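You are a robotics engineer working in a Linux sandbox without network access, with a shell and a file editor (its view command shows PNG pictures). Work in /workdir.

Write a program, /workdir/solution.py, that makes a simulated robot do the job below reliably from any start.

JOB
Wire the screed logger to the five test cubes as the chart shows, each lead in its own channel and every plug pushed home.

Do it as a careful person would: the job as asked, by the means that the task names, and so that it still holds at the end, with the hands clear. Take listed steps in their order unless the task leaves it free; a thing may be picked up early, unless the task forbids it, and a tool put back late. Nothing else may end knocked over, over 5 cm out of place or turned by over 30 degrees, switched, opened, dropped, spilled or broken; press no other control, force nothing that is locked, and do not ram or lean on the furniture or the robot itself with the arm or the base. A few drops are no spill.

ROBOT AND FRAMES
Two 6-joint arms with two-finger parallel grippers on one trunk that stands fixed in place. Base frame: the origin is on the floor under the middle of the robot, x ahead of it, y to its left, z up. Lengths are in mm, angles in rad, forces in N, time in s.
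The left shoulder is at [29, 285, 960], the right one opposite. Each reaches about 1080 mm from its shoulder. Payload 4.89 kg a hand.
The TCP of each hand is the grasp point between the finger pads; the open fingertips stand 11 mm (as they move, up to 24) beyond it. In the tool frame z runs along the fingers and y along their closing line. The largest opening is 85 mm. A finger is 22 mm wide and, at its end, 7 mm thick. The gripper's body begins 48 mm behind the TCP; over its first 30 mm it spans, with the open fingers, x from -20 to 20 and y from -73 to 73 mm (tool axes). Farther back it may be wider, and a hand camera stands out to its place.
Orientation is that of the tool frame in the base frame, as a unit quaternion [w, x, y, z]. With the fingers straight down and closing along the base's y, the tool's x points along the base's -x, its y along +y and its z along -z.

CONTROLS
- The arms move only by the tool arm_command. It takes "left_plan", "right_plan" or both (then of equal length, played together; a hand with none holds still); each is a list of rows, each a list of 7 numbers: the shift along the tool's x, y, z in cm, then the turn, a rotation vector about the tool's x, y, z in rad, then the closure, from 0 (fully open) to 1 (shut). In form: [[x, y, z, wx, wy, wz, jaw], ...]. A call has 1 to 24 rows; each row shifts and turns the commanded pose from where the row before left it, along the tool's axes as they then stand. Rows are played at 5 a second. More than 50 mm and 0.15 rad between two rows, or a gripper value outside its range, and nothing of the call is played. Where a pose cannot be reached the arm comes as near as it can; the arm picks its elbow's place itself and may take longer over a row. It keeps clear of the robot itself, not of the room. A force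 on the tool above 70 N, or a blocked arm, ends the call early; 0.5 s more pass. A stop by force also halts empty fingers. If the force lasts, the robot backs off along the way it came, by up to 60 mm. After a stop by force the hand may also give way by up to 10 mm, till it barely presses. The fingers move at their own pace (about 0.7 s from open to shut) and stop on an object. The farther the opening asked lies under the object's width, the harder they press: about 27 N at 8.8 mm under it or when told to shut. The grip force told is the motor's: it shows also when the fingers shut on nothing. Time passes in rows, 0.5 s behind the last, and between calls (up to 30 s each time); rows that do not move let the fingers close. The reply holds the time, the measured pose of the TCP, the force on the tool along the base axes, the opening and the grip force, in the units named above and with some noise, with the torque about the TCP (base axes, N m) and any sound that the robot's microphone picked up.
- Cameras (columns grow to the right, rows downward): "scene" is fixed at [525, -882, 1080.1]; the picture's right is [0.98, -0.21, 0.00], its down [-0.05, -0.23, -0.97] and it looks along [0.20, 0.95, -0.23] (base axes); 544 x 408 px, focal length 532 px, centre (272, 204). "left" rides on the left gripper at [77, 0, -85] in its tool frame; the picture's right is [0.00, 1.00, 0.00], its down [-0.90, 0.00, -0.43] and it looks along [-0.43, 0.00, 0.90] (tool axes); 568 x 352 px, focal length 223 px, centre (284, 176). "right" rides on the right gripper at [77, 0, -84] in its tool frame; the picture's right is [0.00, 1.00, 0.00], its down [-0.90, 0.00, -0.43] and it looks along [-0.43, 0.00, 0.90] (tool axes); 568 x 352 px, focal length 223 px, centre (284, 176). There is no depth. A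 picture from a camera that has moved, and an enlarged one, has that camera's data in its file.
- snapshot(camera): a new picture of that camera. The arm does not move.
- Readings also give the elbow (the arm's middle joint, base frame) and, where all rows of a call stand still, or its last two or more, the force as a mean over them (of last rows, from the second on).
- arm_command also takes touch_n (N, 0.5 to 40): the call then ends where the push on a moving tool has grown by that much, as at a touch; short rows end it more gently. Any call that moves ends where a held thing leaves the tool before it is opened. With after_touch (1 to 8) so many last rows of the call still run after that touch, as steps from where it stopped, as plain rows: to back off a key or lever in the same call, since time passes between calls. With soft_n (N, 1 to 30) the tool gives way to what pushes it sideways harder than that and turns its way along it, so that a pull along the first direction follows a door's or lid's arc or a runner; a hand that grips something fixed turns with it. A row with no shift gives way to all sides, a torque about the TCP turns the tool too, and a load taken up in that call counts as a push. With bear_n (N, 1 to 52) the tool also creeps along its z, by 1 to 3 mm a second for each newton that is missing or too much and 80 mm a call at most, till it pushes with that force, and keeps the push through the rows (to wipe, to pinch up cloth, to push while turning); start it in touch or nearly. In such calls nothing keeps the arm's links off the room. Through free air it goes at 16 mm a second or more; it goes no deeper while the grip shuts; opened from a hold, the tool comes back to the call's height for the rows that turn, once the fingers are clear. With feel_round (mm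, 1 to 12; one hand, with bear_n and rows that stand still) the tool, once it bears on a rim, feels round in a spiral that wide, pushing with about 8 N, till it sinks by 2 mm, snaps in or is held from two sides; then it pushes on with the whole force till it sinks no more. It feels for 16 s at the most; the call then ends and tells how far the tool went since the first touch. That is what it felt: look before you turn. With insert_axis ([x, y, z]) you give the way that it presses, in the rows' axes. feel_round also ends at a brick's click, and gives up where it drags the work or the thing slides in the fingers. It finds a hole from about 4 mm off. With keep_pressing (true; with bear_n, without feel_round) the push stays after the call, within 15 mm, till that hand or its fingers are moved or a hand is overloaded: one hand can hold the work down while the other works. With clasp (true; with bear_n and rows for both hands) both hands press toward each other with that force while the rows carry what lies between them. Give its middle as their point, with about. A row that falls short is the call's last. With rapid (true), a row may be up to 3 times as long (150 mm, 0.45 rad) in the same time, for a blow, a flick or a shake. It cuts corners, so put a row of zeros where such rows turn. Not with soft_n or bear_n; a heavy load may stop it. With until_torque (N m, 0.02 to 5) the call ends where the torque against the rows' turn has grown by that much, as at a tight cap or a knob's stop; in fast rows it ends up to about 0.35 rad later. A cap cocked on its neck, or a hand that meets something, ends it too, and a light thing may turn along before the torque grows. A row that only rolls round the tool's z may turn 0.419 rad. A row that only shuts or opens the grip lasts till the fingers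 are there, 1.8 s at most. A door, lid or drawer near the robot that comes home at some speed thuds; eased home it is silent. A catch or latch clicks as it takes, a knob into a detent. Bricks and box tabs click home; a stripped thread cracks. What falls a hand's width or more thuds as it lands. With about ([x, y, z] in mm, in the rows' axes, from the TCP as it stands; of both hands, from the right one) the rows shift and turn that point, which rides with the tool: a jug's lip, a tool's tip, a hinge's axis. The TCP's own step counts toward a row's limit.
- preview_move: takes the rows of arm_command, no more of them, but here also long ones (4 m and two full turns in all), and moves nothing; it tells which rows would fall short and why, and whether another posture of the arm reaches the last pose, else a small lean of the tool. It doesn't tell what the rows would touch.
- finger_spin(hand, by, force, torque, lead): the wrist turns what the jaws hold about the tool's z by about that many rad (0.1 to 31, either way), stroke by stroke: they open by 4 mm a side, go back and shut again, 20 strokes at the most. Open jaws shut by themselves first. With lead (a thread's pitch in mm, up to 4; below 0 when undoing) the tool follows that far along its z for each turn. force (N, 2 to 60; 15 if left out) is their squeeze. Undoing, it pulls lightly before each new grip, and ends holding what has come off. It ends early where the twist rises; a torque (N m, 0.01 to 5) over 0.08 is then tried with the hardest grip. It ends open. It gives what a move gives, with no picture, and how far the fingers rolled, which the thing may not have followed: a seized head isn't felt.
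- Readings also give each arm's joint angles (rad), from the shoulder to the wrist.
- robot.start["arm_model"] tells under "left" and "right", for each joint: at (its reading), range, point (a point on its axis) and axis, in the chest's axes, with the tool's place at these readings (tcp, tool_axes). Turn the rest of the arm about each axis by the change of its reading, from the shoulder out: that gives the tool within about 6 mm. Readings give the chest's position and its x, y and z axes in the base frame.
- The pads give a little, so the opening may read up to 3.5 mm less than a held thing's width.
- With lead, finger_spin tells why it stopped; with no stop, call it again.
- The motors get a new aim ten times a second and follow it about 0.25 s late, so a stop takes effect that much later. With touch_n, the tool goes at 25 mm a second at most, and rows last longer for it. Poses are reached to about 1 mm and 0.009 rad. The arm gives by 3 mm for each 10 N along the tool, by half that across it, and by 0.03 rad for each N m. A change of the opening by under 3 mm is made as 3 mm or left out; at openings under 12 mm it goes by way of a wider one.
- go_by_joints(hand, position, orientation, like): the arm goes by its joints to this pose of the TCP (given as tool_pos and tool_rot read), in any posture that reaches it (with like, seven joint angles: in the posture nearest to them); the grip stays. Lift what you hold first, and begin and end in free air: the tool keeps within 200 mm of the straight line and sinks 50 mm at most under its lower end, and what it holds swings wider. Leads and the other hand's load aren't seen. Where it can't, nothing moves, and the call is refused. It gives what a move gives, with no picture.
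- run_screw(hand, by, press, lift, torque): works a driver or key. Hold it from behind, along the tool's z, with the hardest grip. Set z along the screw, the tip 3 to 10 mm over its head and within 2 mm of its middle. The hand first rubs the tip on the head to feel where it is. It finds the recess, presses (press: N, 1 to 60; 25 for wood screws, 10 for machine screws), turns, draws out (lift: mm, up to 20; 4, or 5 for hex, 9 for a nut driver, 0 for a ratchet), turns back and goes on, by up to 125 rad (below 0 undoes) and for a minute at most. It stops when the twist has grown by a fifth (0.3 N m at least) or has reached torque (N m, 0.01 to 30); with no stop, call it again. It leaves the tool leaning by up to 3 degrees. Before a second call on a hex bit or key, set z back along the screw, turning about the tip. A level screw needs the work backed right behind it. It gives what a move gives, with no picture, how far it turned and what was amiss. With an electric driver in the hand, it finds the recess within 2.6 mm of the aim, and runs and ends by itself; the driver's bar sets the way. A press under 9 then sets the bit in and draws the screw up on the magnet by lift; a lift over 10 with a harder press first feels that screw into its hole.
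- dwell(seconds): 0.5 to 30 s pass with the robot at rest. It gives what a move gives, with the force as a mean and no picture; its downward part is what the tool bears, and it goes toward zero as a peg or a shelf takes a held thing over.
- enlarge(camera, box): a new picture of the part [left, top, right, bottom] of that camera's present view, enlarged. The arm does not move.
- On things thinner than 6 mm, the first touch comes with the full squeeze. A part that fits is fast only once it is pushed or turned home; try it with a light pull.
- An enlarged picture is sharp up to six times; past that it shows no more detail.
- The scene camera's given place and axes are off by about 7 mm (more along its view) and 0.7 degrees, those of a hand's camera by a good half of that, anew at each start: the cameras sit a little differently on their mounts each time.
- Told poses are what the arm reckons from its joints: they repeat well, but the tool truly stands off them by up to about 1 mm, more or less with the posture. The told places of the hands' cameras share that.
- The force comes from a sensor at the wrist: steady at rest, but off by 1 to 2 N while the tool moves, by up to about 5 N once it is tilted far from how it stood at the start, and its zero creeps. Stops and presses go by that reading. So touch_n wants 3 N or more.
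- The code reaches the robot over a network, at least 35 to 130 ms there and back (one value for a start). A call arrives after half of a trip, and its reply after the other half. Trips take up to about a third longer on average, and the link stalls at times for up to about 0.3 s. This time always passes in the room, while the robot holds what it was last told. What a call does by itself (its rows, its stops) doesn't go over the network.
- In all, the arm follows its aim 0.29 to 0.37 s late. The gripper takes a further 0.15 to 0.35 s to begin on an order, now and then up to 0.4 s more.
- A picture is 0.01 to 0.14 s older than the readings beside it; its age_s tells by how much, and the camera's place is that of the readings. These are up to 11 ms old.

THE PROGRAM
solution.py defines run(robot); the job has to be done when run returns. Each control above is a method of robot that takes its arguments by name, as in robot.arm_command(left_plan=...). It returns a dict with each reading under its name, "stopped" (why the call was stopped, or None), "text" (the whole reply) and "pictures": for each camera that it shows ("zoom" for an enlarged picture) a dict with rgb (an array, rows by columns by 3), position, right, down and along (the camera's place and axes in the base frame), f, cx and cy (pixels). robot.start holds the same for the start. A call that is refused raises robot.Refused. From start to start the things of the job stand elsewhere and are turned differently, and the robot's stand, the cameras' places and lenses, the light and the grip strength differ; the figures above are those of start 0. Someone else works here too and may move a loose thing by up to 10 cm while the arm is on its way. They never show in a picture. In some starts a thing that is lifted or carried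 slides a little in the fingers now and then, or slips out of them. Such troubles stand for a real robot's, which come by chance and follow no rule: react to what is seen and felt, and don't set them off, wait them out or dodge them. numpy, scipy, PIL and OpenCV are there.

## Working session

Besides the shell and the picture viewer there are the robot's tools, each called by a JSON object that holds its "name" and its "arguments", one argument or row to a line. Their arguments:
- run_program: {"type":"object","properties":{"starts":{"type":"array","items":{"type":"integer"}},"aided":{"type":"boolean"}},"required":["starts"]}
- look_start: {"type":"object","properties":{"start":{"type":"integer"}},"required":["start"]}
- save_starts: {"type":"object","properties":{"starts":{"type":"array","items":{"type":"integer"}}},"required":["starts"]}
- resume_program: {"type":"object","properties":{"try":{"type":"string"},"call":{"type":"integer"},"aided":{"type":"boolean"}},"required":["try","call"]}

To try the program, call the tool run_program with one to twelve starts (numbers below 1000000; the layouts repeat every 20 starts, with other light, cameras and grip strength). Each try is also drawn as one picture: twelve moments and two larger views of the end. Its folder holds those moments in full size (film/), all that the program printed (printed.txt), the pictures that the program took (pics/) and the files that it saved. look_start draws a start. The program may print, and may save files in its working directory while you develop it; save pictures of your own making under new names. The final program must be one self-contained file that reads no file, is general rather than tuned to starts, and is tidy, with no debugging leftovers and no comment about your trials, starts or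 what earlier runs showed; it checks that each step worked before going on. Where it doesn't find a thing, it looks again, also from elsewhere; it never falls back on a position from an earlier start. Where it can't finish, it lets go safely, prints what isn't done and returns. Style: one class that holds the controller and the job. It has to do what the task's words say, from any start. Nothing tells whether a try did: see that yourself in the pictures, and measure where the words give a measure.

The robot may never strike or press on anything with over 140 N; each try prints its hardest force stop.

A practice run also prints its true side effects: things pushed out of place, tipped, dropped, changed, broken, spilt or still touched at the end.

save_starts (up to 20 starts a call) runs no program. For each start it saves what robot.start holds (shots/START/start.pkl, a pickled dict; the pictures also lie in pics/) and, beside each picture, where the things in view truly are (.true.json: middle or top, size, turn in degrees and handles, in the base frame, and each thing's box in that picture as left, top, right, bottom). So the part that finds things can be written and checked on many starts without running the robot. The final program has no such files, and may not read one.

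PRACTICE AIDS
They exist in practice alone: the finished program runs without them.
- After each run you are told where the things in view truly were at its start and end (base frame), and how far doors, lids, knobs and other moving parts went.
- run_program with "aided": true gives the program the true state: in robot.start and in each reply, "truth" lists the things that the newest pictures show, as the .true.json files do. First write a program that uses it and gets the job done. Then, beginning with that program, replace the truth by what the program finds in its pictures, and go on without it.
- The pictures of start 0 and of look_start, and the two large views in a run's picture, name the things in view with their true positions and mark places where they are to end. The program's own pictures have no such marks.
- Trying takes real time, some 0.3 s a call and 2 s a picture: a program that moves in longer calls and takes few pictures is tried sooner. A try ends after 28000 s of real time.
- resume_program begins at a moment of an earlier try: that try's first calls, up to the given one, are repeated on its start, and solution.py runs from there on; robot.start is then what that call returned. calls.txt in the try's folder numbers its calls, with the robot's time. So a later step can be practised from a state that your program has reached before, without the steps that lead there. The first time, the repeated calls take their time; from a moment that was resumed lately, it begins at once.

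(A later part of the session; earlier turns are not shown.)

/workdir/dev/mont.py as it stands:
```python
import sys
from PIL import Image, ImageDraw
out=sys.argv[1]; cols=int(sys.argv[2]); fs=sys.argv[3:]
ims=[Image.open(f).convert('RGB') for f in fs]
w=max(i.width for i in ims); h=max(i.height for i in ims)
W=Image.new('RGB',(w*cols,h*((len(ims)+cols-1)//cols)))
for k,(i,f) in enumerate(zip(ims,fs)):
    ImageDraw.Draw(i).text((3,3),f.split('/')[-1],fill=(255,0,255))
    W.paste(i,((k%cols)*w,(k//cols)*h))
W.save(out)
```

{"name": "run_program", "arguments": {
  "starts": [1,2,3,4,5,6,8,9],
  "aided": true
}}

```text
start 1: the program ran to its end; ended at 1457 s after 1087 calls; force stops 0; side effects: none; picture: runs/010_start1/film.png
truly, at the start (base frame, mm): red lead middle [590.0, 125.0, 738.0]; red plug middle [685.0, 161.0, 747.0], turned -86.0 degrees; red plug middle [689.0, 103.0, 747.0], turned -86.0 degrees; yellow lead middle [644.0, 304.0, 743.0]; yellow plug middle [747.0, 315.0, 747.0], turned -101.0 degrees; yellow plug middle [735.0, 256.0, 747.0], turned -101.0 degrees; blue lead middle [628.0, -277.0, 744.0]; blue plug middle [717.0, -234.0, 747.0], turned -84.0 degrees; blue plug middle [735.0, -299.0, 747.0], turned -85.0 degrees; green lead middle [626.0, -22.0, 743.0]; green plug middle [727.0, -4.0, 747.0], turned -97.0 degrees; green plug middle [720.0, -63.0, 747.0], turned -97.0 degrees; white lead middle [635.0, -161.0, 743.0]; white plug middle [748.0, -143.0, 747.0], turned -95.0 degrees; white plug middle [718.0, -202.0, 747.0], turned -97.0 degrees; cement cube middle [873.0, 174.0, 775.0], turned -90.0 degrees
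truly, at the end (base frame, mm): red lead middle [738.0, 143.0, 755.0]; red plug middle [825.0, 252.0, 775.0], turned -89.0 degrees; red plug middle [826.0, 35.0, 775.0], turned -90.0 degrees; yellow lead middle [710.0, 183.0, 751.0]; yellow plug middle [825.0, 174.0, 775.0], turned -90.0 degrees; yellow plug middle [741.0, 237.0, 747.0], turned -36.0 degrees; blue lead middle [816.0, -115.0, 779.0]; blue plug middle [822.0, -41.0, 775.0], turned -90.0 degrees; blue plug middle [824.0, -251.0, 775.0], turned -95.0 degrees; green lead middle [743.0, 2.0, 809.0]; green plug middle [825.0, 96.0, 775.0], turned -90.0 degrees; green plug middle [822.0, -79.0, 775.0], turned -90.0 degrees; white lead middle [782.0, -116.0, 776.0]; white plug middle [826.0, -117.0, 775.0], turned -90.0 degrees; white plug middle [825.0, -175.0, 775.0], turned -92.0 degrees; cement cube middle [874.0, 174.0, 775.0], turned -90.0 degrees
[200 t334] inserted blue NO SNAP
[270 t475] inserted green NO SNAP
Trying again: no hand reaches both the plug and its socket.
Trying again: no hand reaches both the plug and its socket.
Trying again: no hand reaches both the plug and its socket.
Trying again: the yellow plug is not where it was seen.
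Trying again: the yellow plug is not where it was seen.
Trying again: the yellow plug is not where it was seen.
Trying again: no hand reaches both the plug and its socket.
Trying again: the yellow plug is not where it was seen.
Trying again: no hand reaches both the plug and its socket.
Trying again: the yellow plug is not where it was seen.
Trying again: no hand reaches both the plug and its socket.
Trying again: no hand reaches both the plug and its socket.
Trying again: the yellow plug is not where it was seen.
Trying again: no hand reaches both the plug and its socket.
Trying again: the yellow plug is not where it was seen.
Trying again: no hand reaches both the plug and its socket.
Trying again: no hand reaches both the plug and its socket.
Trying again: the yellow plug is not where it was seen.
Trying again: no hand reaches both the plug and its socket.
Trying again: the yellow plug is not where it was seen.
Trying again: no hand reaches both the plug and its socket.
Trying again: the yellow plug is not where it was seen.
Trying again: the yellow plug is not where it was seen.
Trying again: the yellow plug is not where it was seen.
Trying again: no hand reaches both the plug and its socket.
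Trying again: the yellow plug is not where it was seen.
Trying again: no hand reaches both the plug and its socket.
Trying again: the yellow plug is not where it was seen.
[1087 t1457] END hhhhhhehhh setbacks 28 real 706

start 2: the program ran to its end; ended at 732 s after 413 calls; force stops 0; side effects: none; picture: runs/010_start2/film.png
truly, at the start (base frame, mm): red lead middle [678.0, 110.0, 743.0]; red plug middle [773.0, 150.0, 747.0], turned -84.0 degrees; red plug middle [779.0, 90.0, 747.0], turned -84.0 degrees; yellow lead middle [646.0, 315.0, 743.0]; yellow plug middle [745.0, 343.0, 747.0], turned -92.0 degrees; yellow plug middle [743.0, 283.0, 747.0], turned -92.0 degrees; blue lead middle [704.0, -321.0, 743.0]; blue plug middle [789.0, -264.0, 747.0], turned -73.0 degrees; blue plug middle [807.0, -321.0, 747.0], turned -73.0 degrees; green lead middle [690.0, -38.0, 743.0]; green plug middle [781.0, 9.0, 747.0], turned -80.0 degrees; green plug middle [792.0, -49.0, 747.0], turned -80.0 degrees; white lead middle [666.0, -123.0, 744.0]; white plug middle [767.0, -100.0, 747.0], turned -92.0 degrees; white plug middle [762.0, -160.0, 747.0], turned -95.0 degrees; mortar cube middle [873.0, -254.0, 775.0], turned -90.0 degrees
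truly, at the end (base frame, mm): red lead middle [737.0, 144.0, 754.0]; red plug middle [825.0, 251.0, 775.0], turned -89.0 degrees; red plug middle [825.0, 36.0, 775.0], turned -91.0 degrees; yellow lead middle [763.0, 53.0, 769.0]; yellow plug middle [825.0, 173.0, 775.0], turned -88.0 degrees; yellow plug middle [825.0, -2.0, 775.0], turned -91.0 degrees; blue lead middle [736.0, -148.0, 759.0]; blue plug middle [826.0, -40.0, 775.0], turned -90.0 degrees; blue plug middle [825.0, -254.0, 775.0], turned -90.0 degrees; green lead middle [730.0, 9.0, 755.0]; green plug middle [825.0, 95.0, 775.0], turned -90.0 degrees; green plug middle [825.0, -78.0, 775.0], turned -91.0 degrees; white lead middle [729.0, -144.0, 756.0]; white plug middle [826.0, -116.0, 775.0], turned -90.0 degrees; white plug middle [826.0, -176.0, 775.0], turned -90.0 degrees; dark stain pot middle [663.0, 565.0, 763.0], turned -90.0 degrees
Trying again: the fingers did not close on the plug alone.
[413 t732] END hhhhhhhhhh setbacks 1 real 357

start 3: the program ran to its end; ended at 1322 s after 793 calls; force stops 0; side effects: none; picture: runs/010_start3/film.png
truly, at the start (base frame, mm): red lead middle [703.0, 93.0, 744.0]; red plug middle [772.0, 168.0, 747.0], turned -61.0 degrees; red plug middle [808.0, 111.0, 747.0], turned -65.0 degrees; yellow lead middle [645.0, 294.0, 739.0]; yellow plug middle [740.0, 333.0, 747.0], turned -84.0 degrees; yellow plug middle [746.0, 275.0, 747.0], turned -84.0 degrees; blue lead middle [682.0, -261.0, 744.0]; blue plug middle [782.0, -239.0, 747.0], turned -94.0 degrees; blue plug middle [779.0, -299.0, 747.0], turned -94.0 degrees; green lead middle [706.0, 50.0, 744.0]; green plug middle [807.0, 21.0, 747.0], turned -122.0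 degrees; green plug middle [772.0, -28.0, 747.0], turned -122.0 degrees; white lead middle [676.0, -168.0, 742.0]; white plug middle [762.0, -111.0, 747.0], turned -73.0 degrees; white plug middle [780.0, -169.0, 747.0], turned -73.0 degrees; mortar cube middle [923.0, -254.0, 775.0], turned -90.0 degrees
truly, at the end (base frame, mm): red lead middle [788.0, 141.0, 753.0]; red plug middle [875.0, 251.0, 775.0], turned -89.0 degrees; red plug middle [875.0, 36.0, 774.0], turned -90.0 degrees; yellow lead middle [645.0, 294.0, 739.0]; yellow plug middle [740.0, 333.0, 747.0], turned -84.0 degrees; yellow plug middle [746.0, 275.0, 747.0], turned -84.0 degrees; blue lead middle [785.0, -147.0, 758.0]; blue plug middle [876.0, -40.0, 775.0], turned -90.0 degrees; blue plug middle [875.0, -254.0, 775.0], turned -90.0 degrees; green lead middle [764.0, -24.0, 752.0]; green plug middle [848.0, 59.0, 749.0], turned -74.0 degrees; green plug middle [875.0, -78.0, 775.0], turned -90.0 degrees; white lead middle [779.0, -147.0, 755.0]; white plug middle [876.0, -116.0, 775.0], turned -90.0 degrees; white plug middle [875.0, -176.0, 775.0], turned -90.0 degrees; dark stain pot middle [713.0, 565.0, 763.0], turned -90.0 degrees
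Trying again: the green plug is not where it was seen.
Trying again: the yellow plug is not where it was seen.
Trying again: the yellow plug is not where it was seen.
Trying again: the yellow plug is not where it was seen.
Trying again: the fingers met something over the plug.
Trying again: the yellow plug is not where it was seen.
Trying again: the yellow plug is not where it was seen.
Trying again: the green plug is not where it was seen.
Trying again: the yellow plug is not where it was seen.
Trying again: the fingers met something over the plug.
Trying again: the yellow plug is not where it was seen.
Trying again: the fingers met something over the plug.
Trying again: the yellow plug is not where it was seen.
Trying again: the yellow plug is not where it was seen.
Trying again: the fingers met something over the plug.
Trying again: the yellow plug is not where it was seen.
Trying again: the yellow plug is not where it was seen.
Trying again: the fingers met something over the plug.
Trying again: the yellow plug is not where it was seen.
Trying again: the yellow plug is not where it was seen.
Trying again: the fingers met something over the plug.
Trying again: the yellow plug is not where it was seen.
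Trying again: the yellow plug is not where it was seen.
Trying again: the fingers met something over the plug.
Trying again: the yellow plug is not where it was seen.
Trying again: the fingers met something over the plug.
Trying again: the yellow plug is not where it was seen.
Trying again: the yellow plug is not where it was seen.
Trying again: the yellow plug is not where it was seen.
Trying again: the fingers met something over the plug.
Trying again: the yellow plug is not where it was seen.
Trying again: the fingers met something over the plug.
Trying again: the yellow plug is not where it was seen.
[793 t1322] END heehhhehhh setbacks 33 real 560

start 4: the program ran to its end; ended at 1221 s after 715 calls; force stops 0; side effects: none; picture: runs/010_start4/film.png
truly, at the start (base frame, mm): red lead middle [683.0, 61.0, 743.0]; red plug middle [784.0, 77.0, 747.0], turned -98.0 degrees; red plug middle [776.0, 18.0, 747.0], turned -98.0 degrees; yellow lead middle [689.0, 239.0, 743.0]; yellow plug middle [791.0, 253.0, 747.0], turned -99.0 degrees; yellow plug middle [782.0, 194.0, 747.0], turned -99.0 degrees; blue lead middle [723.0, -420.0, 743.0]; blue plug middle [825.0, -406.0, 747.0], turned -100.0 degrees; blue plug middle [815.0, -465.0, 747.0], turned -99.0 degrees; green lead middle [732.0, -78.0, 743.0]; green plug middle [825.0, -34.0, 747.0], turned -82.0 degrees; green plug middle [833.0, -93.0, 747.0], turned -82.0 degrees; white lead middle [679.0, -248.0, 743.0]; white plug middle [777.0, -217.0, 747.0], turned -89.0 degrees; white plug middle [778.0, -277.0, 747.0], turned -89.0 degrees
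truly, at the end (base frame, mm): red lead middle [788.0, 40.0, 767.0]; red plug middle [875.0, 151.0, 775.0], turned -89.0 degrees; red plug middle [875.0, -64.0, 775.0], turned -91.0 degrees; yellow lead middle [812.0, -48.0, 769.0]; yellow plug middle [875.0, 73.0, 775.0], turned -88.0 degrees; yellow plug middle [876.0, -102.0, 775.0], turned -91.0 degrees; blue lead middle [817.0, -232.0, 772.0]; blue plug middle [876.0, -140.0, 775.0], turned -90.0 degrees; blue plug middle [876.0, -364.0, 775.0], turned -92.0 degrees; green lead middle [782.0, -91.0, 753.0]; green plug middle [875.0, -4.0, 775.0], turned -89.0 degrees; green plug middle [876.0, -178.0, 775.0], turned -91.0 degrees; white lead middle [779.0, -247.0, 756.0]; white plug middle [875.0, -216.0, 775.0], turned -90.0 degrees; white plug middle [876.0, -276.0, 775.0], turned -90.0 degrees; mortar cube middle [924.0, -365.0, 775.0], turned -90.0 degrees
Trying again: no hand reaches both the plug and its socket.
Trying again: the fingers did not get down beside the plug.
Trying again: no hand reaches both the plug and its socket.
Trying again: the fingers did not get down beside the plug.
Trying again: no hand reaches both the plug and its socket.
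Trying again: the fingers did not get down beside the plug.
Trying again: the fingers did not get down beside the plug.
Trying again: no hand reaches both the plug and its socket.
Trying again: the fingers did not get down beside the plug.
Trying again: no hand reaches both the plug and its socket.
Trying again: the fingers did not get down beside the plug.
Trying again: no hand reaches both the plug and its socket.
Trying again: no hand reaches both the plug and its socket.
Trying again: no hand reaches both the plug and its socket.
Trying again: no hand reaches both the plug and its socket.
Trying again: no hand reaches both the plug and its socket.
Trying again: no hand reaches both the plug and its socket.
[715 t1221] END hhhhhhhhhh setbacks 17 real 574

start 5: the program ran to its end; ended at 1613 s after 882 calls; force stops 0; side effects: none; picture: runs/010_start5/film.png
truly, at the start (base frame, mm): red lead middle [666.0, 247.0, 744.0]; red plug middle [768.0, 236.0, 747.0], turned -114.0 degrees; red plug middle [744.0, 181.0, 747.0], turned -113.0 degrees; yellow lead middle [653.0, 277.0, 743.0]; yellow plug middle [722.0, 362.0, 747.0], turned -55.0 degrees; yellow plug middle [747.0, 302.0, 747.0], turned -56.0 degrees; blue lead middle [644.0, -198.0, 743.0]; blue plug middle [750.0, -195.0, 747.0], turned -102.0 degrees; blue plug middle [729.0, -250.0, 747.0], turned -108.0 degrees; green lead middle [679.0, 111.0, 743.0]; green plug middle [781.0, 112.0, 747.0], turned -106.0 degrees; green plug middle [765.0, 55.0, 747.0], turned -106.0 degrees; white lead middle [655.0, -64.0, 743.0]; white plug middle [729.0, 5.0, 747.0], turned -63.0 degrees; white plug middle [758.0, -48.0, 747.0], turned -63.0 degrees; mortar cube middle [865.0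, -166.0, 775.0], turned -93.0 degrees
truly, at the end (base frame, mm): red lead middle [734.0, 248.0, 753.0]; red plug middle [826.0, 351.0, 775.0], turned -89.0 degrees; red plug middle [819.0, 136.0, 774.0], turned -89.0 degrees; yellow lead middle [726.0, 315.0, 752.0]; yellow plug middle [825.0, 274.0, 775.0], turned -90.0 degrees; yellow plug middle [761.0, 367.0, 747.0], turned -44.0 degrees; blue lead middle [704.0, -171.0, 750.0]; blue plug middle [755.0, -189.0, 747.0], turned -123.0 degrees; blue plug middle [826.0, -166.0, 774.0], turned -89.0 degrees; green lead middle [731.0, 106.0, 755.0]; green plug middle [826.0, 195.0, 775.0], turned -89.0 degrees; green plug middle [826.0, 22.0, 775.0], turned -90.0 degrees; white lead middle [728.0, -46.0, 756.0]; white plug middle [825.0, -16.0, 775.0], turned -90.0 degrees; white plug middle [825.0, -76.0, 775.0], turned -90.0 degrees; gypsum cube middle [874.0, 352.0, 775.0], turned -90.0 degrees
Trying again: the fingers did not get down beside the plug.
Trying again: the fingers did not get down beside the plug.
[371 t623] inserted red NO SNAP
[882 t1613] END hhhhhpeehh setbacks 2 real 776

start 6: the program ran to its end; ended at 723 s after 400 calls; force stops 0; side effects: none; picture: runs/010_start6/film.png
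truly, at the start (base frame, mm): red lead middle [646.0, -27.0, 745.0]; red plug middle [714.0, 50.0, 747.0], turned -59.0 degrees; red plug middle [743.0, 1.0, 747.0], turned -57.0 degrees; yellow lead middle [633.0, 252.0, 743.0]; yellow plug middle [735.0, 242.0, 747.0], turned -112.0 degrees; yellow plug middle [712.0, 187.0, 747.0], turned -112.0 degrees; blue lead middle [624.0, -427.0, 742.0]; blue plug middle [703.0, -361.0, 747.0], turned -67.0 degrees; blue plug middle [726.0, -416.0, 747.0], turned -67.0 degrees; green lead middle [652.0, -72.0, 743.0]; green plug middle [753.0, -89.0, 747.0], turned -116.0 degrees; green plug middle [727.0, -143.0, 747.0], turned -117.0 degrees; white lead middle [663.0, -307.0, 743.0]; white plug middle [733.0, -235.0, 747.0], turned -57.0 degrees; white plug middle [766.0, -284.0, 747.0], turned -57.0 degrees; mortar cube middle [869.0, -359.0, 775.0], turned -92.0 degrees
truly, at the end (base frame, mm): red lead middle [737.0, 43.0, 754.0]; red plug middle [825.0, 152.0, 775.0], turned -89.0 degrees; red plug middle [826.0, -64.0, 775.0], turned -90.0 degrees; yellow lead middle [763.0, -49.0, 769.0]; yellow plug middle [825.0, 73.0, 775.0], turned -88.0 degrees; yellow plug middle [826.0, -102.0, 775.0], turned -91.0 degrees; blue lead middle [735.0, -248.0, 760.0]; blue plug middle [826.0, -140.0, 775.0], turned -89.0 degrees; blue plug middle [825.0, -358.0, 775.0], turned -91.0 degrees; green lead middle [732.0, -91.0, 755.0]; green plug middle [826.0, -4.0, 775.0], turned -90.0 degrees; green plug middle [826.0, -178.0, 775.0], turned -90.0 degrees; white lead middle [729.0, -237.0, 755.0]; white plug middle [825.0, -216.0, 775.0], turned -90.0 degrees; white plug middle [825.0, -276.0, 775.0], turned -90.0 degrees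; mortar cube middle [874.0, -358.0, 775.0], turned -90.0 degrees
[400 t722] END hhhhhhhhhh setbacks 0 real 357

start 8: the program ran to its end; ended at 1346 s after 803 calls; force stops 0; side effects: none; picture: runs/010_start8/film.png
truly, at the start (base frame, mm): red lead middle [726.0, 91.0, 743.0]; red plug middle [800.0, 162.0, 747.0], turned -63.0 degrees; red plug middle [827.0, 109.0, 747.0], turned -63.0 degrees; yellow lead middle [698.0, 236.0, 743.0]; yellow plug middle [793.0, 276.0, 747.0], turned -84.0 degrees; yellow plug middle [799.0, 216.0, 747.0], turned -84.0 degrees; blue lead middle [726.0, -253.0, 743.0]; blue plug middle [828.0, -269.0, 747.0], turned -116.0 degrees; blue plug middle [802.0, -323.0, 747.0], turned -116.0 degrees; green lead middle [724.0, 1.0, 744.0]; green plug middle [818.0, 38.0, 747.0], turned -85.0 degrees; green plug middle [826.0, -21.0, 747.0], turned -84.0 degrees; white lead middle [691.0, -180.0, 744.0]; white plug middle [786.0, -139.0, 747.0], turned -83.0 degrees; white plug middle [792.0, -198.0, 747.0], turned -82.0 degrees; felt buffer middle [783.0, 470.0, 764.0], turned -90.0 degrees
truly, at the end (base frame, mm): red lead middle [786.0, 94.0, 758.0]; red plug middle [875.0, 201.0, 775.0], turned -89.0 degrees; red plug middle [876.0, -14.0, 775.0], turned -90.0 degrees; yellow lead middle [698.0, 236.0, 743.0]; yellow plug middle [793.0, 276.0, 747.0], turned -84.0 degrees; yellow plug middle [799.0, 216.0, 747.0], turned -84.0 degrees; blue lead middle [785.0, -198.0, 761.0]; blue plug middle [876.0, -90.0, 775.0], turned -90.0 degrees; blue plug middle [876.0, -304.0, 775.0], turned -91.0 degrees; green lead middle [781.0, -42.0, 756.0]; green plug middle [874.0, 45.0, 775.0], turned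 -90.0 degrees; green plug middle [876.0, -128.0, 775.0], turned -90.0 degrees; white lead middle [779.0, -189.0, 757.0]; white plug middle [876.0, -166.0, 775.0], turned -90.0 degrees; white plug middle [876.0, -226.0, 775.0], turned -90.0 degrees; felt buffer middle [783.0, 470.0, 764.0], turned -90.0 degrees
Trying again: the yellow plug is not where it was seen.
Trying again: the yellow plug is not where it was seen.
Trying again: the yellow plug is not where it was seen.
Trying again: the yellow plug is not where it was seen.
Trying again: the yellow plug is not where it was seen.
Trying again: the yellow plug is not where it was seen.
Trying again: the yellow plug is not where it was seen.
Trying again: the yellow plug is not where it was seen.
Trying again: the yellow plug is not where it was seen.
Trying again: the yellow plug is not where it was seen.
Trying again: the yellow plug is not where it was seen.
Trying again: the yellow plug is not where it was seen.
Trying again: the yellow plug is not where it was seen.
Trying again: the yellow plug is not where it was seen.
Trying again: the yellow plug is not where it was seen.
Trying again: the yellow plug is not where it was seen.
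Trying again: the yellow plug is not where it was seen.
Trying again: the yellow plug is not where it was seen.
Trying again: the yellow plug is not where it was seen.
Trying again: the yellow plug is not where it was seen.
Trying again: the yellow plug is not where it was seen.
Trying again: the yellow plug is not where it was seen.
Trying again: the yellow plug is not where it was seen.
Trying again: the yellow plug is not where it was seen.
Trying again: the yellow plug is not where it was seen.
Trying again: the yellow plug is not where it was seen.
Trying again: the yellow plug is not where it was seen.
Trying again: the yellow plug is not where it was seen.
Trying again: the yellow plug is not where it was seen.
Trying again: the yellow plug is not where it was seen.
Trying again: the yellow plug is not where it was seen.
Trying again: the yellow plug is not where it was seen.
[803 t1346] END hehhhhehhh setbacks 32 real 555

start 9: the program ran to its end; ended at 1616 s after 966 calls; force stops 0; side effects: none; picture: runs/010_start9/film.png
truly, at the start (base frame, mm): red lead middle [676.0, 148.0, 743.0]; red plug middle [761.0, 205.0, 747.0], turned -73.0 degrees; red plug middle [778.0, 148.0, 747.0], turned -73.0 degrees; yellow lead middle [714.0, 306.0, 743.0]; yellow plug middle [791.0, 374.0, 747.0], turned -65.0 degrees; yellow plug middle [816.0, 320.0, 747.0], turned -65.0 degrees; blue lead middle [749.0, -265.0, 743.0]; blue plug middle [845.0, -229.0, 747.0], turned -86.0 degrees; blue plug middle [848.0, -288.0, 747.0], turned -86.0 degrees; green lead middle [710.0, 16.0, 743.0]; green plug middle [790.0, 81.0, 747.0], turned -68.0 degrees; green plug middle [813.0, 26.0, 747.0], turned -68.0 degrees; white lead middle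 [676.0, -99.0, 742.0]; white plug middle [762.0, -43.0, 747.0], turned -74.0 degrees; white plug middle [778.0, -100.0, 747.0], turned -74.0 degrees
truly, at the end (base frame, mm): red lead middle [811.0, 230.0, 777.0]; red plug middle [876.0, 311.0, 775.0], turned -90.0 degrees; red plug middle [827.0, 123.0, 756.0], turned 69.0 degrees; yellow lead middle [847.0, 136.0, 778.0]; yellow plug middle [875.0, 223.0, 775.0], turned -89.0 degrees; yellow plug middle [874.0, 49.0, 775.0], turned -91.0 degrees; blue lead middle [773.0, -196.0, 749.0]; blue plug middle [845.0, -220.0, 747.0], turned -121.0 degrees; blue plug middle [875.0, -204.0, 774.0], turned -90.0 degrees; green lead middle [783.0, 44.0, 752.0]; green plug middle [876.0, 146.0, 775.0], turned -91.0 degrees; green plug middle [874.0, -28.0, 775.0], turned -91.0 degrees; white lead middle [778.0, -96.0, 757.0]; white plug middle [873.0, -66.0, 775.0], turned -90.0 degrees; white plug middle [876.0, -126.0, 775.0], turned -90.0 degrees; concrete cube middle [924.0, 146.0, 775.0], turned -90.0 degrees
Trying again: the fingers met something over the plug.
Trying again: the fingers met something over the plug.
Trying again: the blue plug is not where it was seen.
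Trying again: the fingers met something over the plug.
Trying again: the fingers did not close on the plug alone.
[445 t787] inserted red NO SNAP
Trying again: the fingers did not get down beside the plug.
Trying again: the fingers did not get down beside the plug.
Trying again: the fingers met something over the plug.
Trying again: the fingers did not get down beside the plug.
Trying again: the fingers met something over the plug.
Trying again: the fingers did not get down beside the plug.
Trying again: the fingers met something over the plug.
Trying again: the fingers did not get down beside the plug.
Trying again: the fingers met something over the plug.
Trying again: the fingers did not get down beside the plug.
Trying again: the fingers met something over the plug.
Trying again: the fingers did not close on the plug alone.
Trying again: the fingers met something over the plug.
Trying again: the red plug is not where it was seen.
Trying again: the fingers met something over the plug.
Trying again: the fingers met something over the plug.
Trying again: the fingers met something over the plug.
Trying again: the red plug is not where it was seen.
Trying again: no hand reaches both the plug and its socket.
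Trying again: no hand reaches both the plug and its socket.
Trying again: the fingers met something over the plug.
Trying again: no hand reaches both the plug and its socket.
Trying again: the fingers met something over the plug.
Trying again: no hand reaches both the plug and its socket.
Trying again: the fingers met something over the plug.
Trying again: the red plug is not where it was seen.
[966 t1616] END hhhhhehehh setbacks 31 real 769
```

```bash
cd /workdir/runs/010_start1; grep -v '^ ' log.txt | grep -v get_clear | cut -c1-170 | awk '/^\[1[6-9][0-9] |^\[2[0-8][0-9] /' | head -40; awk '/^   19[0-9] |^   200 |^   26[3-9] /' log.txt | cut -c1-150; ls d*_?top.jpg | sed -n '5,6p;23,24p'; grep -h 'fell\|short' ../010_start*/log.txt | head -5 | cut -c1-400
```

```text
[161 t256] held [-0.4  0.5 19.5] d [ 0.3 -0.5 -0.8] ang [-0.  -0.2] 1.00 met 0.97 1 true-est [ 2.2 -0.5 -0.8  0.  91. ]
[161 t256] hole by [0.  0.2 6. ] vs survey [-1.7 -0.1  0.4] score 0.95
[167 t268] inserted blue heard: snap
[176 t284] state eeehheeeeh r0.99/0.01/6 r0.98/0.00/6 y0.85/0.01/-15 y0.90/0.02/-12 b0.83/0.01/-27 g0.99/0.14/-6 g0.96/0.01/-6
[177 t284] hand right 0.24 blue [ 757.5 -243.8  746.4] -27.00 -> [837.1 -39.6 774.3]
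[182 t291] plug [ 759.2 -245.8  745.4] [-32.3   1.4] 1.01 met 0.86 clutter 0.02 true [ 759.3 -245.9  747.   -32.    90. ]
[187 t301] grip miss(tool) [-0.6 -0.1 -1.9] op 14.10 force 38.60
[190 t315] held [-1.5  0.5 20.4] d [ 0.3  0.5 -2.3] ang [ 0.1 -1.5] 1.01 met 0.97 1 true-est [ 0.8 -0.3 -0.4  0.  89. ]
[193 t319] held [-0.4  0.7 19.7] d [ 1.1  0.2 -0.7] ang [-0.  -0.7] 1.00 met 0.95 1 true-est [ 1.6 -0.7 -0.3  0.  90. ]
[193 t319] hole by [0.  0.6 5.8] vs survey [-0.7 -0.1  0.5] score 0.92
[200 t334] inserted blue NO SNAP
[209 t351] state eeehheepeh r0.98/0.01/3 r0.98/0.00/6 y0.82/0.01/-15 y0.90/0.02/-9 g0.98/0.01/-6 g0.96/0.01/-6
[210 t351] hand right 0.24 blue [781.1 -39.6 774.3] 0.00 -> [837.1 -39.6 774.3]
[226 t386] state eeehheepeh r0.98/0.01/6 r0.98/0.00/6 y0.78/0.03/-15 y0.89/0.03/-12 g0.98/0.01/-6 g0.97/0.01/-6
[227 t386] hand right 0.24 blue [781.1 -39.6 774.3] 0.00 -> [837.1 -39.6 774.3]
[243 t422] SOCKET far blue proud -> home 0.55 0.75 1.76
[246 t427] SOCKET near blue proud -> home 0.90 0.57 2.22
[246 t427] state eeehheeheh r0.99/0.01/6 r0.98/0.00/3 y0.87/0.01/-15 y0.93/0.01/-12 g0.98/0.01/-9 g0.94/0.01/-6
[248 t431] hand right 0.24 green [717.3 -61.8 746.4] -9.00 -> [837.  -77.4 774.4]
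[253 t438] plug [718.6 -62.2 746. ] [-6.6  1. ] 1.01 met 0.96 clutter 0.00 true [718.  -62.8 747.   -7.   90. ]
[258 t448] grip miss(tool) [-0.5 -0.3 -1.4] op 14.10 force 38.50
[260 t456] held [-0.3  0.7 20.4] d [ 1.7  0.7 -1.8] ang [ 0.2 -1.2] 1.01 met 0.97 1 true-est [ 1.4 -0.1 -0.4  0.  89. ]
[263 t460] held [ 0.2  0.9 19.6] d [ 0.5  0.2 -0.8] ang [0.1 0. ] 1.00 met 0.95 1 true-est [ 2.7 -0.6 -0.8  0.  91. ]
[263 t460] hole by [ 0.  -1.   5.2] vs survey [-0.7 -0.9  0.7] score 0.90
[270 t475] inserted green NO SNAP
[279 t492] SOCKET far green proud -> home 0.80 0.93 2.50
[282 t497] SOCKET near green proud -> home 0.95 0.81 1.67
[282 t497] state eeehheehhh r0.99/0.01/3 r0.98/0.00/3 y0.87/0.01/-15 y0.89/0.01/-9 g0.97/0.01/24
[284 t501] hand left 0.24 green [736.9  -2.  746.4] 24.00 -> [836.7  95.8 774.5]
[289 t508] plug [736.5  -2.6 746.3] [24.2  1.3] 1.01 met 0.93 clutter 0.00 true [737.2  -2.8 747.   24.   90. ]
   191 t316.3 right n=3 {'touch_n': 4} pos [797.0, -40.3, 788.4] F [-0.3, -2.0, 0.7] op 14.1  
   192 t319.0 right n=17 {'touch_n': 3} pos [801.9, -40.9, 788.2] F [-0.7, -1.4, 0.6] op 14.1 stopped in row 10 (right hand): the force on the tool ch
   194 t320.5 right n=3 {} pos [799.2, -40.1, 788.8] F [0.2, -2.4, 0.4] op 14.1  
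   195 t321.8 right n=3 {} pos [799.7, -40.2, 794.0] F [-0.2, -2.3, -0.1] op 14.1  
   196 t324.7 right n=11 {'touch_n': 10} pos [805.8, -40.1, 794.3] F [-5.6, -2.8, 2.8] op 14.1  
   197 t327.3 right n=9 {'touch_n': 26} pos [813.2, -39.9, 794.8] F [-17.1, -3.8, 4.5] op 14.1  
   198 t329.2 right n=6 {'touch_n': 26} pos [814.7, -39.7, 794.2] F [-34.0, -5.8, 6.8] op 14.1  
   199 t332.0 right n=2 {} pos [813.7, -39.7, 794.3] F [0.2, 0.4, 0.4] op 22.4  
   200 t333.6 right n=4 {} pos [812.6, -40.4, 836.5] F [0.4, -0.3, 0.8] op 22.7  
   264 t461.7 right n=3 {} pos [799.7, -77.9, 788.4] F [-1.2, -0.9, 1.1] op 14.1  
   265 t463.0 right n=3 {} pos [800.8, -79.1, 794.1] F [-0.4, -0.5, -0.2] op 14.1  
   266 t466.0 right n=11 {'touch_n': 10} pos [806.6, -79.2, 794.2] F [-4.8, -0.9, 2.8] op 14.1  
   267 t468.5 right n=9 {'touch_n': 26} pos [812.3, -79.0, 793.9] F [-20.7, -2.6, 6.7] op 14.1  
   268 t470.6 right n=7 {'touch_n': 26} pos [815.9, -79.3, 793.7] F [-36.6, -3.1, 6.5] op 14.1  
   269 t473.0 right n=2 {} pos [815.0, -79.4, 793.6] F [-2.8, -0.6, 1.0] op 23.2  
d0145_6top.jpg
d0145_7top.jpg
d0416_7top.jpg
d0416_8top.jpg
```

```bash
cd /workdir/runs/010_start1; ls d01[79]* d02[0467]* d028* d041* | tr '\n' ' '; python ../../dev/mont.py /workdir/tmp/v.png 3 d0176_*top.jpg d0193_*held.jpg d0209_*top.jpg d0246_*sock.jpg d0263_*held.jpg d0282_*sock.jpg d0416_*top.jpg
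```

```text
d0176_3top.jpg d0176_4top.jpg d0190_7held.jpg d0193_8held.jpg d0193_9rim.jpg d0209_0top.jpg d0209_1top.jpg d0243_4sock.jpg d0246_5sock.jpg d0246_6top.jpg d0246_7top.jpg d0260_0held.jpg d0263_1held.jpg d0263_2rim.jpg d0279_3sock.jpg d0282_4sock.jpg d0282_5top.jpg d0282_6top.jpg d0289_7near.jpg d0289_8near.jpg d0416_7top.jpg d0416_8top.jpg 
```

View /workdir/tmp/v.png

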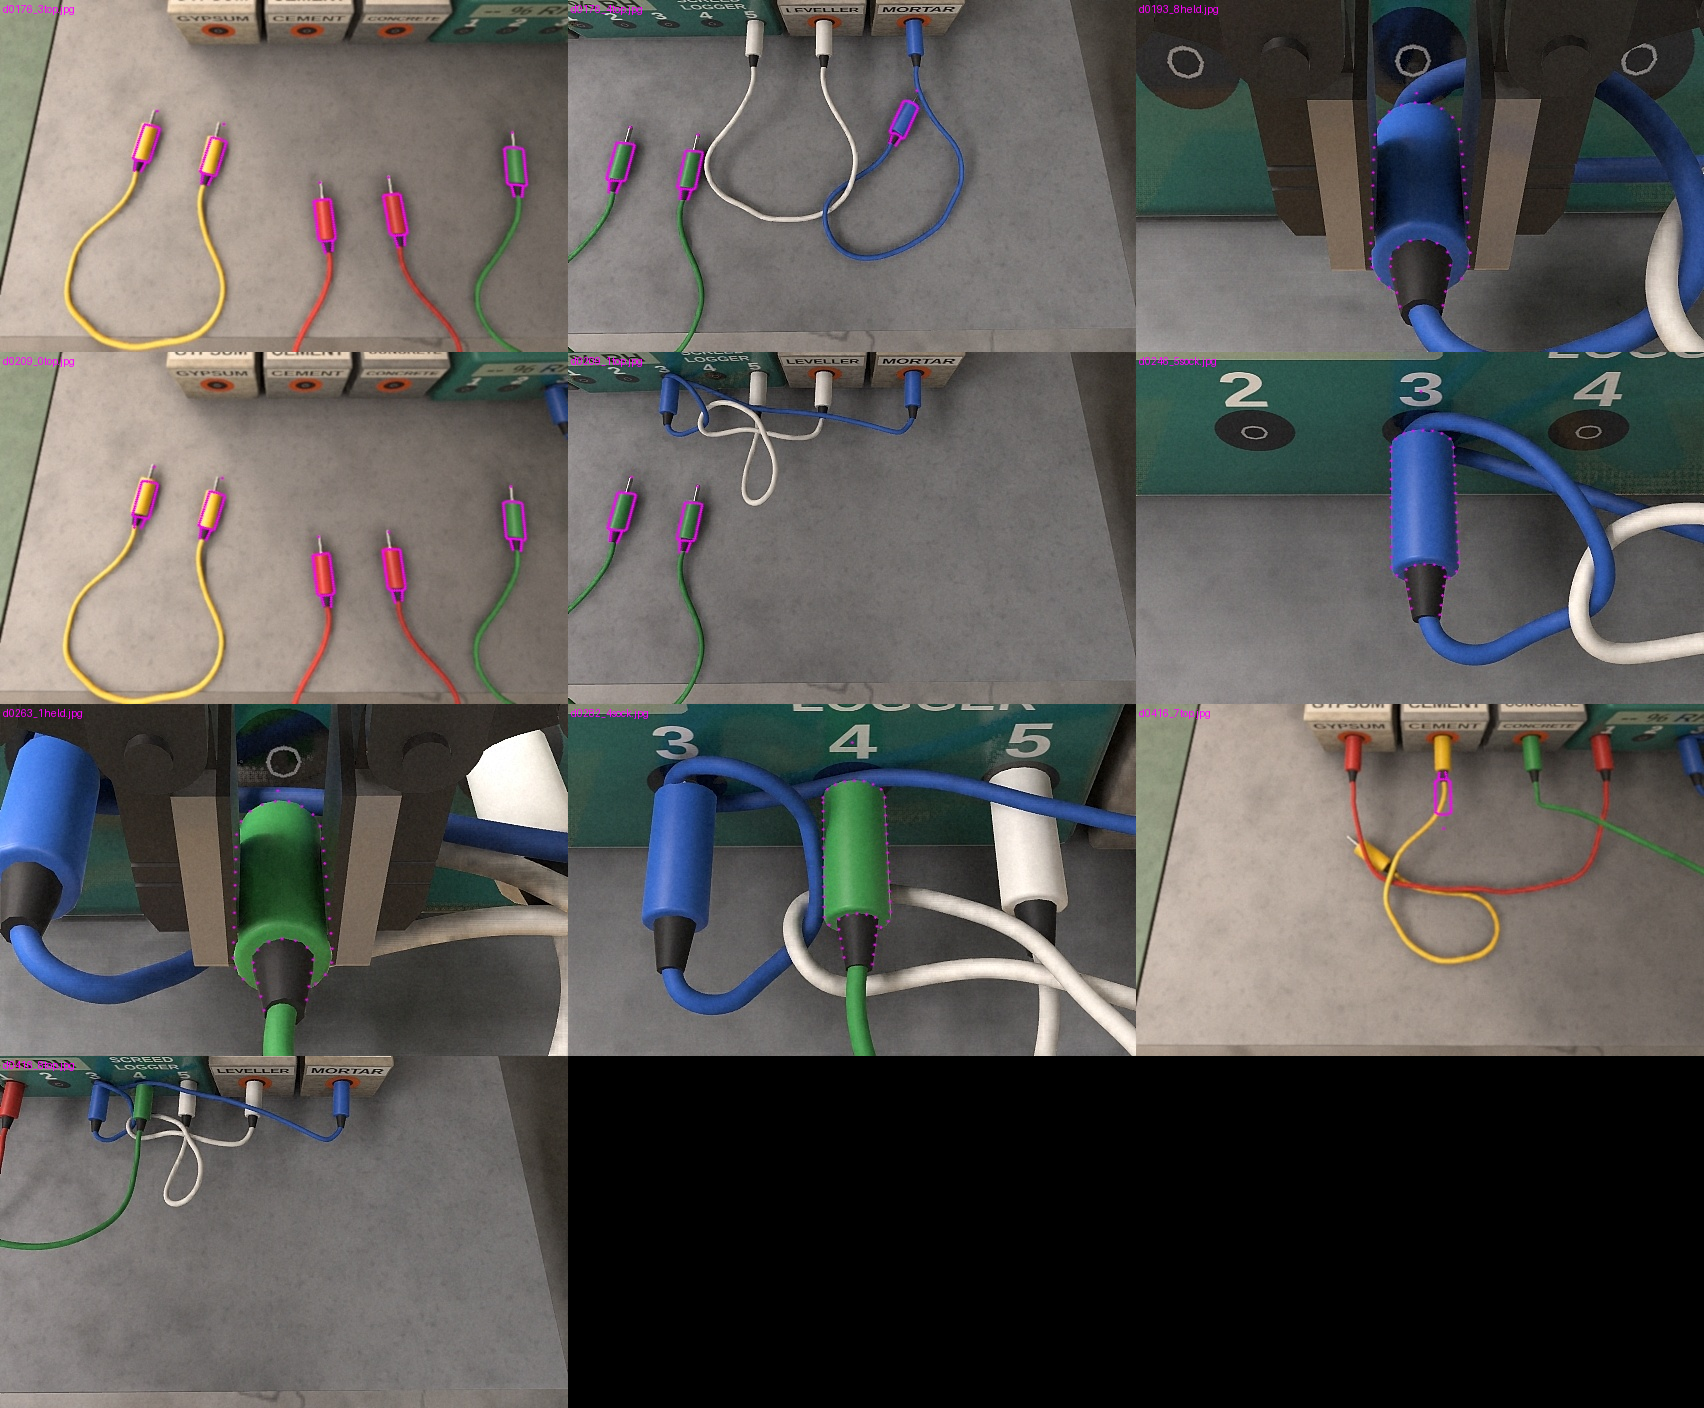

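```bash
cd /workdir/runs; for s in 3 4 5 8 9; do echo == $s; grep -v '^ ' 010_start$s/log.txt | grep 'hand \|SETBACK\|NO SNAP' | cut -c1-110 | sed 's/ t[0-9]*//; s/hand //; s/the fingers //' | awk '{printf "%s%s", ($2=="SETBACK"||$2=="inserted"?"  ":"\n"), $0}' | head -14; echo; done
```

```text
== 3

[79] right 0.24 white [ 776.2 -169.1  746.5] 18.00 -> [ 887.8 -177.   774.6]
[110] right 0.24 white [ 767.9 -103.7  746.5] 33.00 -> [ 888.1 -117.1  774.4]
[142] right 0.24 blue [ 775.4 -299.   746.5] -6.00 -> [ 887.9 -255.1  774.5]
[173] right 0.24 blue [ 788.1 -234.6  746.5] -6.00 -> [888.1 -41.  774.4]
[205] left 0.24 red [770.5 166.6 746.5] 30.00 -> [887.8 251.5 774.8]
[236] left 0.24 red [822.4 106.4 746.5] -12.00 -> [888.4  35.3 774.3]
[266] right 0.24 green [768.3 -25.5 746.5] -39.00 -> [888.  -78.9 774.5]
[297] left 0.24 green [844.7  45.2 746.5] -3.00 -> [887.9  95.3 774.6]  [302] SETBACK green the green plug is not where it was seen
[312] left 0.24 yellow [735.9 328.3 746.5] 3.00 -> [887.5 173.1 774.6]  [317] SETBACK yellow the yellow plug is not where it was seen
[327] left 0.24 yellow [742.8 271.2 746.5] 0.00 -> [888.2  -2.9 774.4]  [332] SETBACK yellow the yellow plug is not where it was seen
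[342] left 0.24 yellow [736.  328.4 746.5] 3.00 -> [887.5 173.1 774.6]  [347] SETBACK yellow the yellow plug is not where it was seen
[357] left 0.24 green [845.2  45.3 746.5] -3.00 -> [887.9  95.3 774.6]  [363] SETBACK green met something over the plug
[373] left 0.24 yellow [743.  271.1 746.5] 0.00 -> [888.2  -2.9 774.4]  [378] SETBACK yellow the yellow plug is not where it was seen

== 4

[86] right 0.24 white [ 774.  -277.9  746.3] -3.00 -> [ 888.  -276.6  774.3]
[117] right 0.24 white [ 783.  -212.7  746.3] 24.00 -> [ 888.6 -216.4  774.4]
[148] right 0.24 green [821.8 -35.6 746.3] 9.00 -> [887.9  -4.6 774.3]
[179] right 0.24 green [833.1 -91.7 746.3] -9.00 -> [ 888.5 -178.3  774.3]
[217] left 0.24 red [780.8  77.6 746.3] -9.00 -> [887.8 151.9 774. ]
[248] right 0.24 red [780.   22.3 746.3] -45.00 -> [888.1 -64.1 774.2]
[278] right 0.24 blue [ 814.3 -466.3  746.3] -9.00 -> [ 889.  -365.7  774.8]
[309] left 0.24 yellow [786.2 252.6 746.3] -9.00 -> [887.8  73.8 774.2]  [346] SETBACK blue no reaches both the plug and its socket
[355] right 0.24 yellow [791.7 155.3 746.3] 81.00 -> [ 888.1 -102.3  774.3]  [364] SETBACK yellow did not get down beside the plug  [379] SETBACK blue no reaches both the plug and its socket
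[388] right 0.24 yellow [788.6 159.  746.3] 84.00 -> [ 888.1 -102.3  774.3]  [397] SETBACK yellow did not get down beside the plug  [412] SETBACK blue no reaches both the plug and its socket
[421] right 0.24 yellow [787.  166.2 746.3] 84.00 -> [ 888.1 -102.3  774.3]  [430] SETBACK yellow did not get down beside the plug
[440] right 0.24 yellow [786.3 166.7 746.3] 87.00 -> [ 888.1 -102.3  774.3]  [449] SETBACK yellow did not get down beside the plug  [464] SETBACK blue no reaches both the plug and its socket
[473] right 0.24 yellow [786.  167.6 746.3] 87.00 -> [ 888.1 -102.3  774.3]  [482] SETBACK yellow did not get down beside the plug  [497] SETBACK blue no reaches both the plug and its socket

== 5

[86] right 0.24 white [725.1   4.3 746.9] 30.00 -> [838.5 -17.4 774.8]
[124] right 0.24 white [763.3 -47.9 746.9] 21.00 -> [837.3 -77.1 775. ]
[155] left 0.24 green [779.3 111.7 746.9] -18.00 -> [838.2 196.  774.8]
[187] left 0.24 green [766.3  56.5 746.9] -33.00 -> [838.5  20.9 774.9]
[217] right 0.24 blue [ 726.  -250.9  746.9] -18.00 -> [ 838.9 -166.5  774.9]
[249] right 0.24 blue [ 750.9 -190.   746.9] -33.00 -> [838.7  59.  774.8]  [258] SETBACK blue did not get down beside the plug
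[268] left 0.24 yellow [719.7 361.8 746.9] 36.00 -> [838.  274.2 774.8]
[299] left 0.24 red [784.6 218.4 746.9] -42.00 -> [837.5 352.  774.9]
[330] right 0.24 blue [ 752.1 -189.1  746.9] -30.00 -> [838.7  59.  774.8]  [339] SETBACK blue did not get down beside the plug
[349] left 0.24 red [746.6 177.6 746.9] -36.00 -> [838.9 135.5 774.8]  [371] inserted red NO SNAP
[381] left 0.24 red [782.9 135.5 774.8] 0.00 -> [838.9 135.5 774.8]
[398] left 0.24 red [782.9 135.5 774.8] 0.00 -> [838.9 135.5 774.8]
[415] left 0.24 red [782.9 135.5 774.8] 0.00 -> [838.9 135.5 774.8]

== 8

[79] right 0.24 white [ 783.4 -137.7  746.5] 9.00 -> [ 888.4 -166.9  774.4]
[111] right 0.24 white [ 799.1 -201.5  746.5] 6.00 -> [ 888.2 -226.9  774.5]
[142] right 0.24 blue [ 800.2 -323.   746.5] -27.00 -> [ 888.1 -304.7  774.5]
[173] right 0.24 blue [ 828.1 -268.5  746.5] -27.00 -> [888.7 -90.8 774.1]
[206] left 0.24 green [816.7  38.7 746.5] 6.00 -> [888.4  45.5 774.5]
[237] right 0.24 green [824.7 -21.2 746.5] 0.00 -> [ 888.6 -128.7  774.2]
[269] left 0.24 red [798.5 161.7 746.5] 27.00 -> [888.3 201.6 774.6]
[300] left 0.24 red [826.  114.9 746.5] -9.00 -> [888.6 -14.5 774.4]
[332] left 0.24 yellow [790.  272.  746.5] 3.00 -> [888.1 123.7 774.7]  [337] SETBACK yellow the yellow plug is not where it was seen
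[347] left 0.24 yellow [788.4 272.4 746.5] 6.00 -> [888.1 123.7 774.7]  [352] SETBACK yellow the yellow plug is not where it was seen
[362] left 0.24 yellow [796.7 212.8 746.5] 0.00 -> [888.7 -52.7 774.3]  [367] SETBACK yellow the yellow plug is not where it was seen
[377] left 0.24 yellow [789.9 272.1 746.5] 3.00 -> [888.1 123.7 774.7]  [382] SETBACK yellow the yellow plug is not where it was seen
[392] left 0.24 yellow [796.5 212.7 746.5] 0.00 -> [888.7 -52.7 774.3]  [397] SETBACK yellow the yellow plug is not where it was seen

== 9

[90] right 0.24 white [776.1 -97.1 747.5] 18.00 -> [ 888.4 -125.2  775.6]
[121] right 0.24 white [766.8 -37.9 747.5] 42.00 -> [888.4 -65.1 775.4]
[152] right 0.24 blue [ 847.2 -285.8  747.5] 3.00 -> [ 888.3 -203.6  775.5]
[183] right 0.24 blue [ 843.  -216.   747.5] -30.00 -> [888.4  10.7 775.5]  [189] SETBACK blue met something over the plug
[199] left 0.24 green [787.9  82.  747.5] 21.00 -> [888.4 146.4 775.8]
[229] right 0.24 green [817.3  34.9 747.5] -24.00 -> [888.4 -27.2 775.4]
[260] left 0.24 red [759.4 205.3 747.5] 18.00 -> [888.9 311.5 776. ]
[292] left 0.24 yellow [790.  374.7 747.5] 27.00 -> [888.  224.3 775.9]
[324] left 0.24 yellow [810.8 310.4 747.5] 33.00 -> [888.3  48.6 775.5]
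[355] right 0.24 blue [ 842.2 -216.6  747.5] -33.00 -> [888.4  10.7 775.5]  [361] SETBACK blue met something over the plug
[371] right 0.24 blue [ 842.8 -216.   747.5] -33.00 -> [888.4  10.7 775.5]  [376] SETBACK blue the blue plug is not where it was seen
[387] right 0.24 blue [ 842.4 -216.4  747.5] -33.00 -> [888.4  10.7 775.5]  [393] SETBACK blue met something over the plug
[403] left 0.24 red [785.   87.3 747.5] -81.00 -> [888.3  86.6 775.6]  [412] SETBACK red did not close on the plug alone
```

```bash
cd /workdir/runs; f(){ ls 010_start$1/d$(printf %04d $2)_*$3.jpg; }; t(){ ls 010_start$1/*top.jpg | awk -v n=$2 -F'/d' '{k=substr($2,1,4)+0; if(k<=n){a=b;b=$0}} END{print a,b}' | cut -d' ' -f$3; }; python ../dev/mont.py /workdir/tmp/v.png 4 $(t 3 297 1) $(f 3 302 near) $(f 3 317 near) $(t 4 355 1-2) $(f 8 337 near|head -1) $(t 5 249 2) $(t 5 349 1) $(t 5 381 1) $(t 5 900 1-2) $(t 9 183 2) $(t 9 403 1) $(t 9 999 1); python - <<'E'
import cv2
i=cv2.imread('/workdir/tmp/v.png'); cv2.imwrite('/workdir/tmp/v.png',cv2.resize(i,None,fx=.8,fy=.8,interpolation=cv2.INTER_AREA))
E
grep '^\[317\|^\[302' 010_start3/log.txt; grep '^\[337' 010_start8/log.txt
```

```text
[302 t523] plug [844.3  45.4 747.6] [-1.2 -2.3] 1.13 met 0.53 clutter 0.29 true [844.  47. 748.   1.  86.]
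[302 t523] SETBACK green the green plug is not where it was seen
[317 t547] plug [737.9 329.2 747.7] [-5.6  0.6] 0.83 met 0.19 clutter 0.01 true [738.  332.8 747.    6.   90. ]
[317 t547] SETBACK yellow the yellow plug is not where it was seen
[337 t585] plug [791.5 272.  747.2] [-6.3 -0. ] 0.85 met 0.18 clutter 0.03 true [791.  275.8 747.    6.   90. ]
[337 t585] SETBACK yellow the yellow plug is not where it was seen
```

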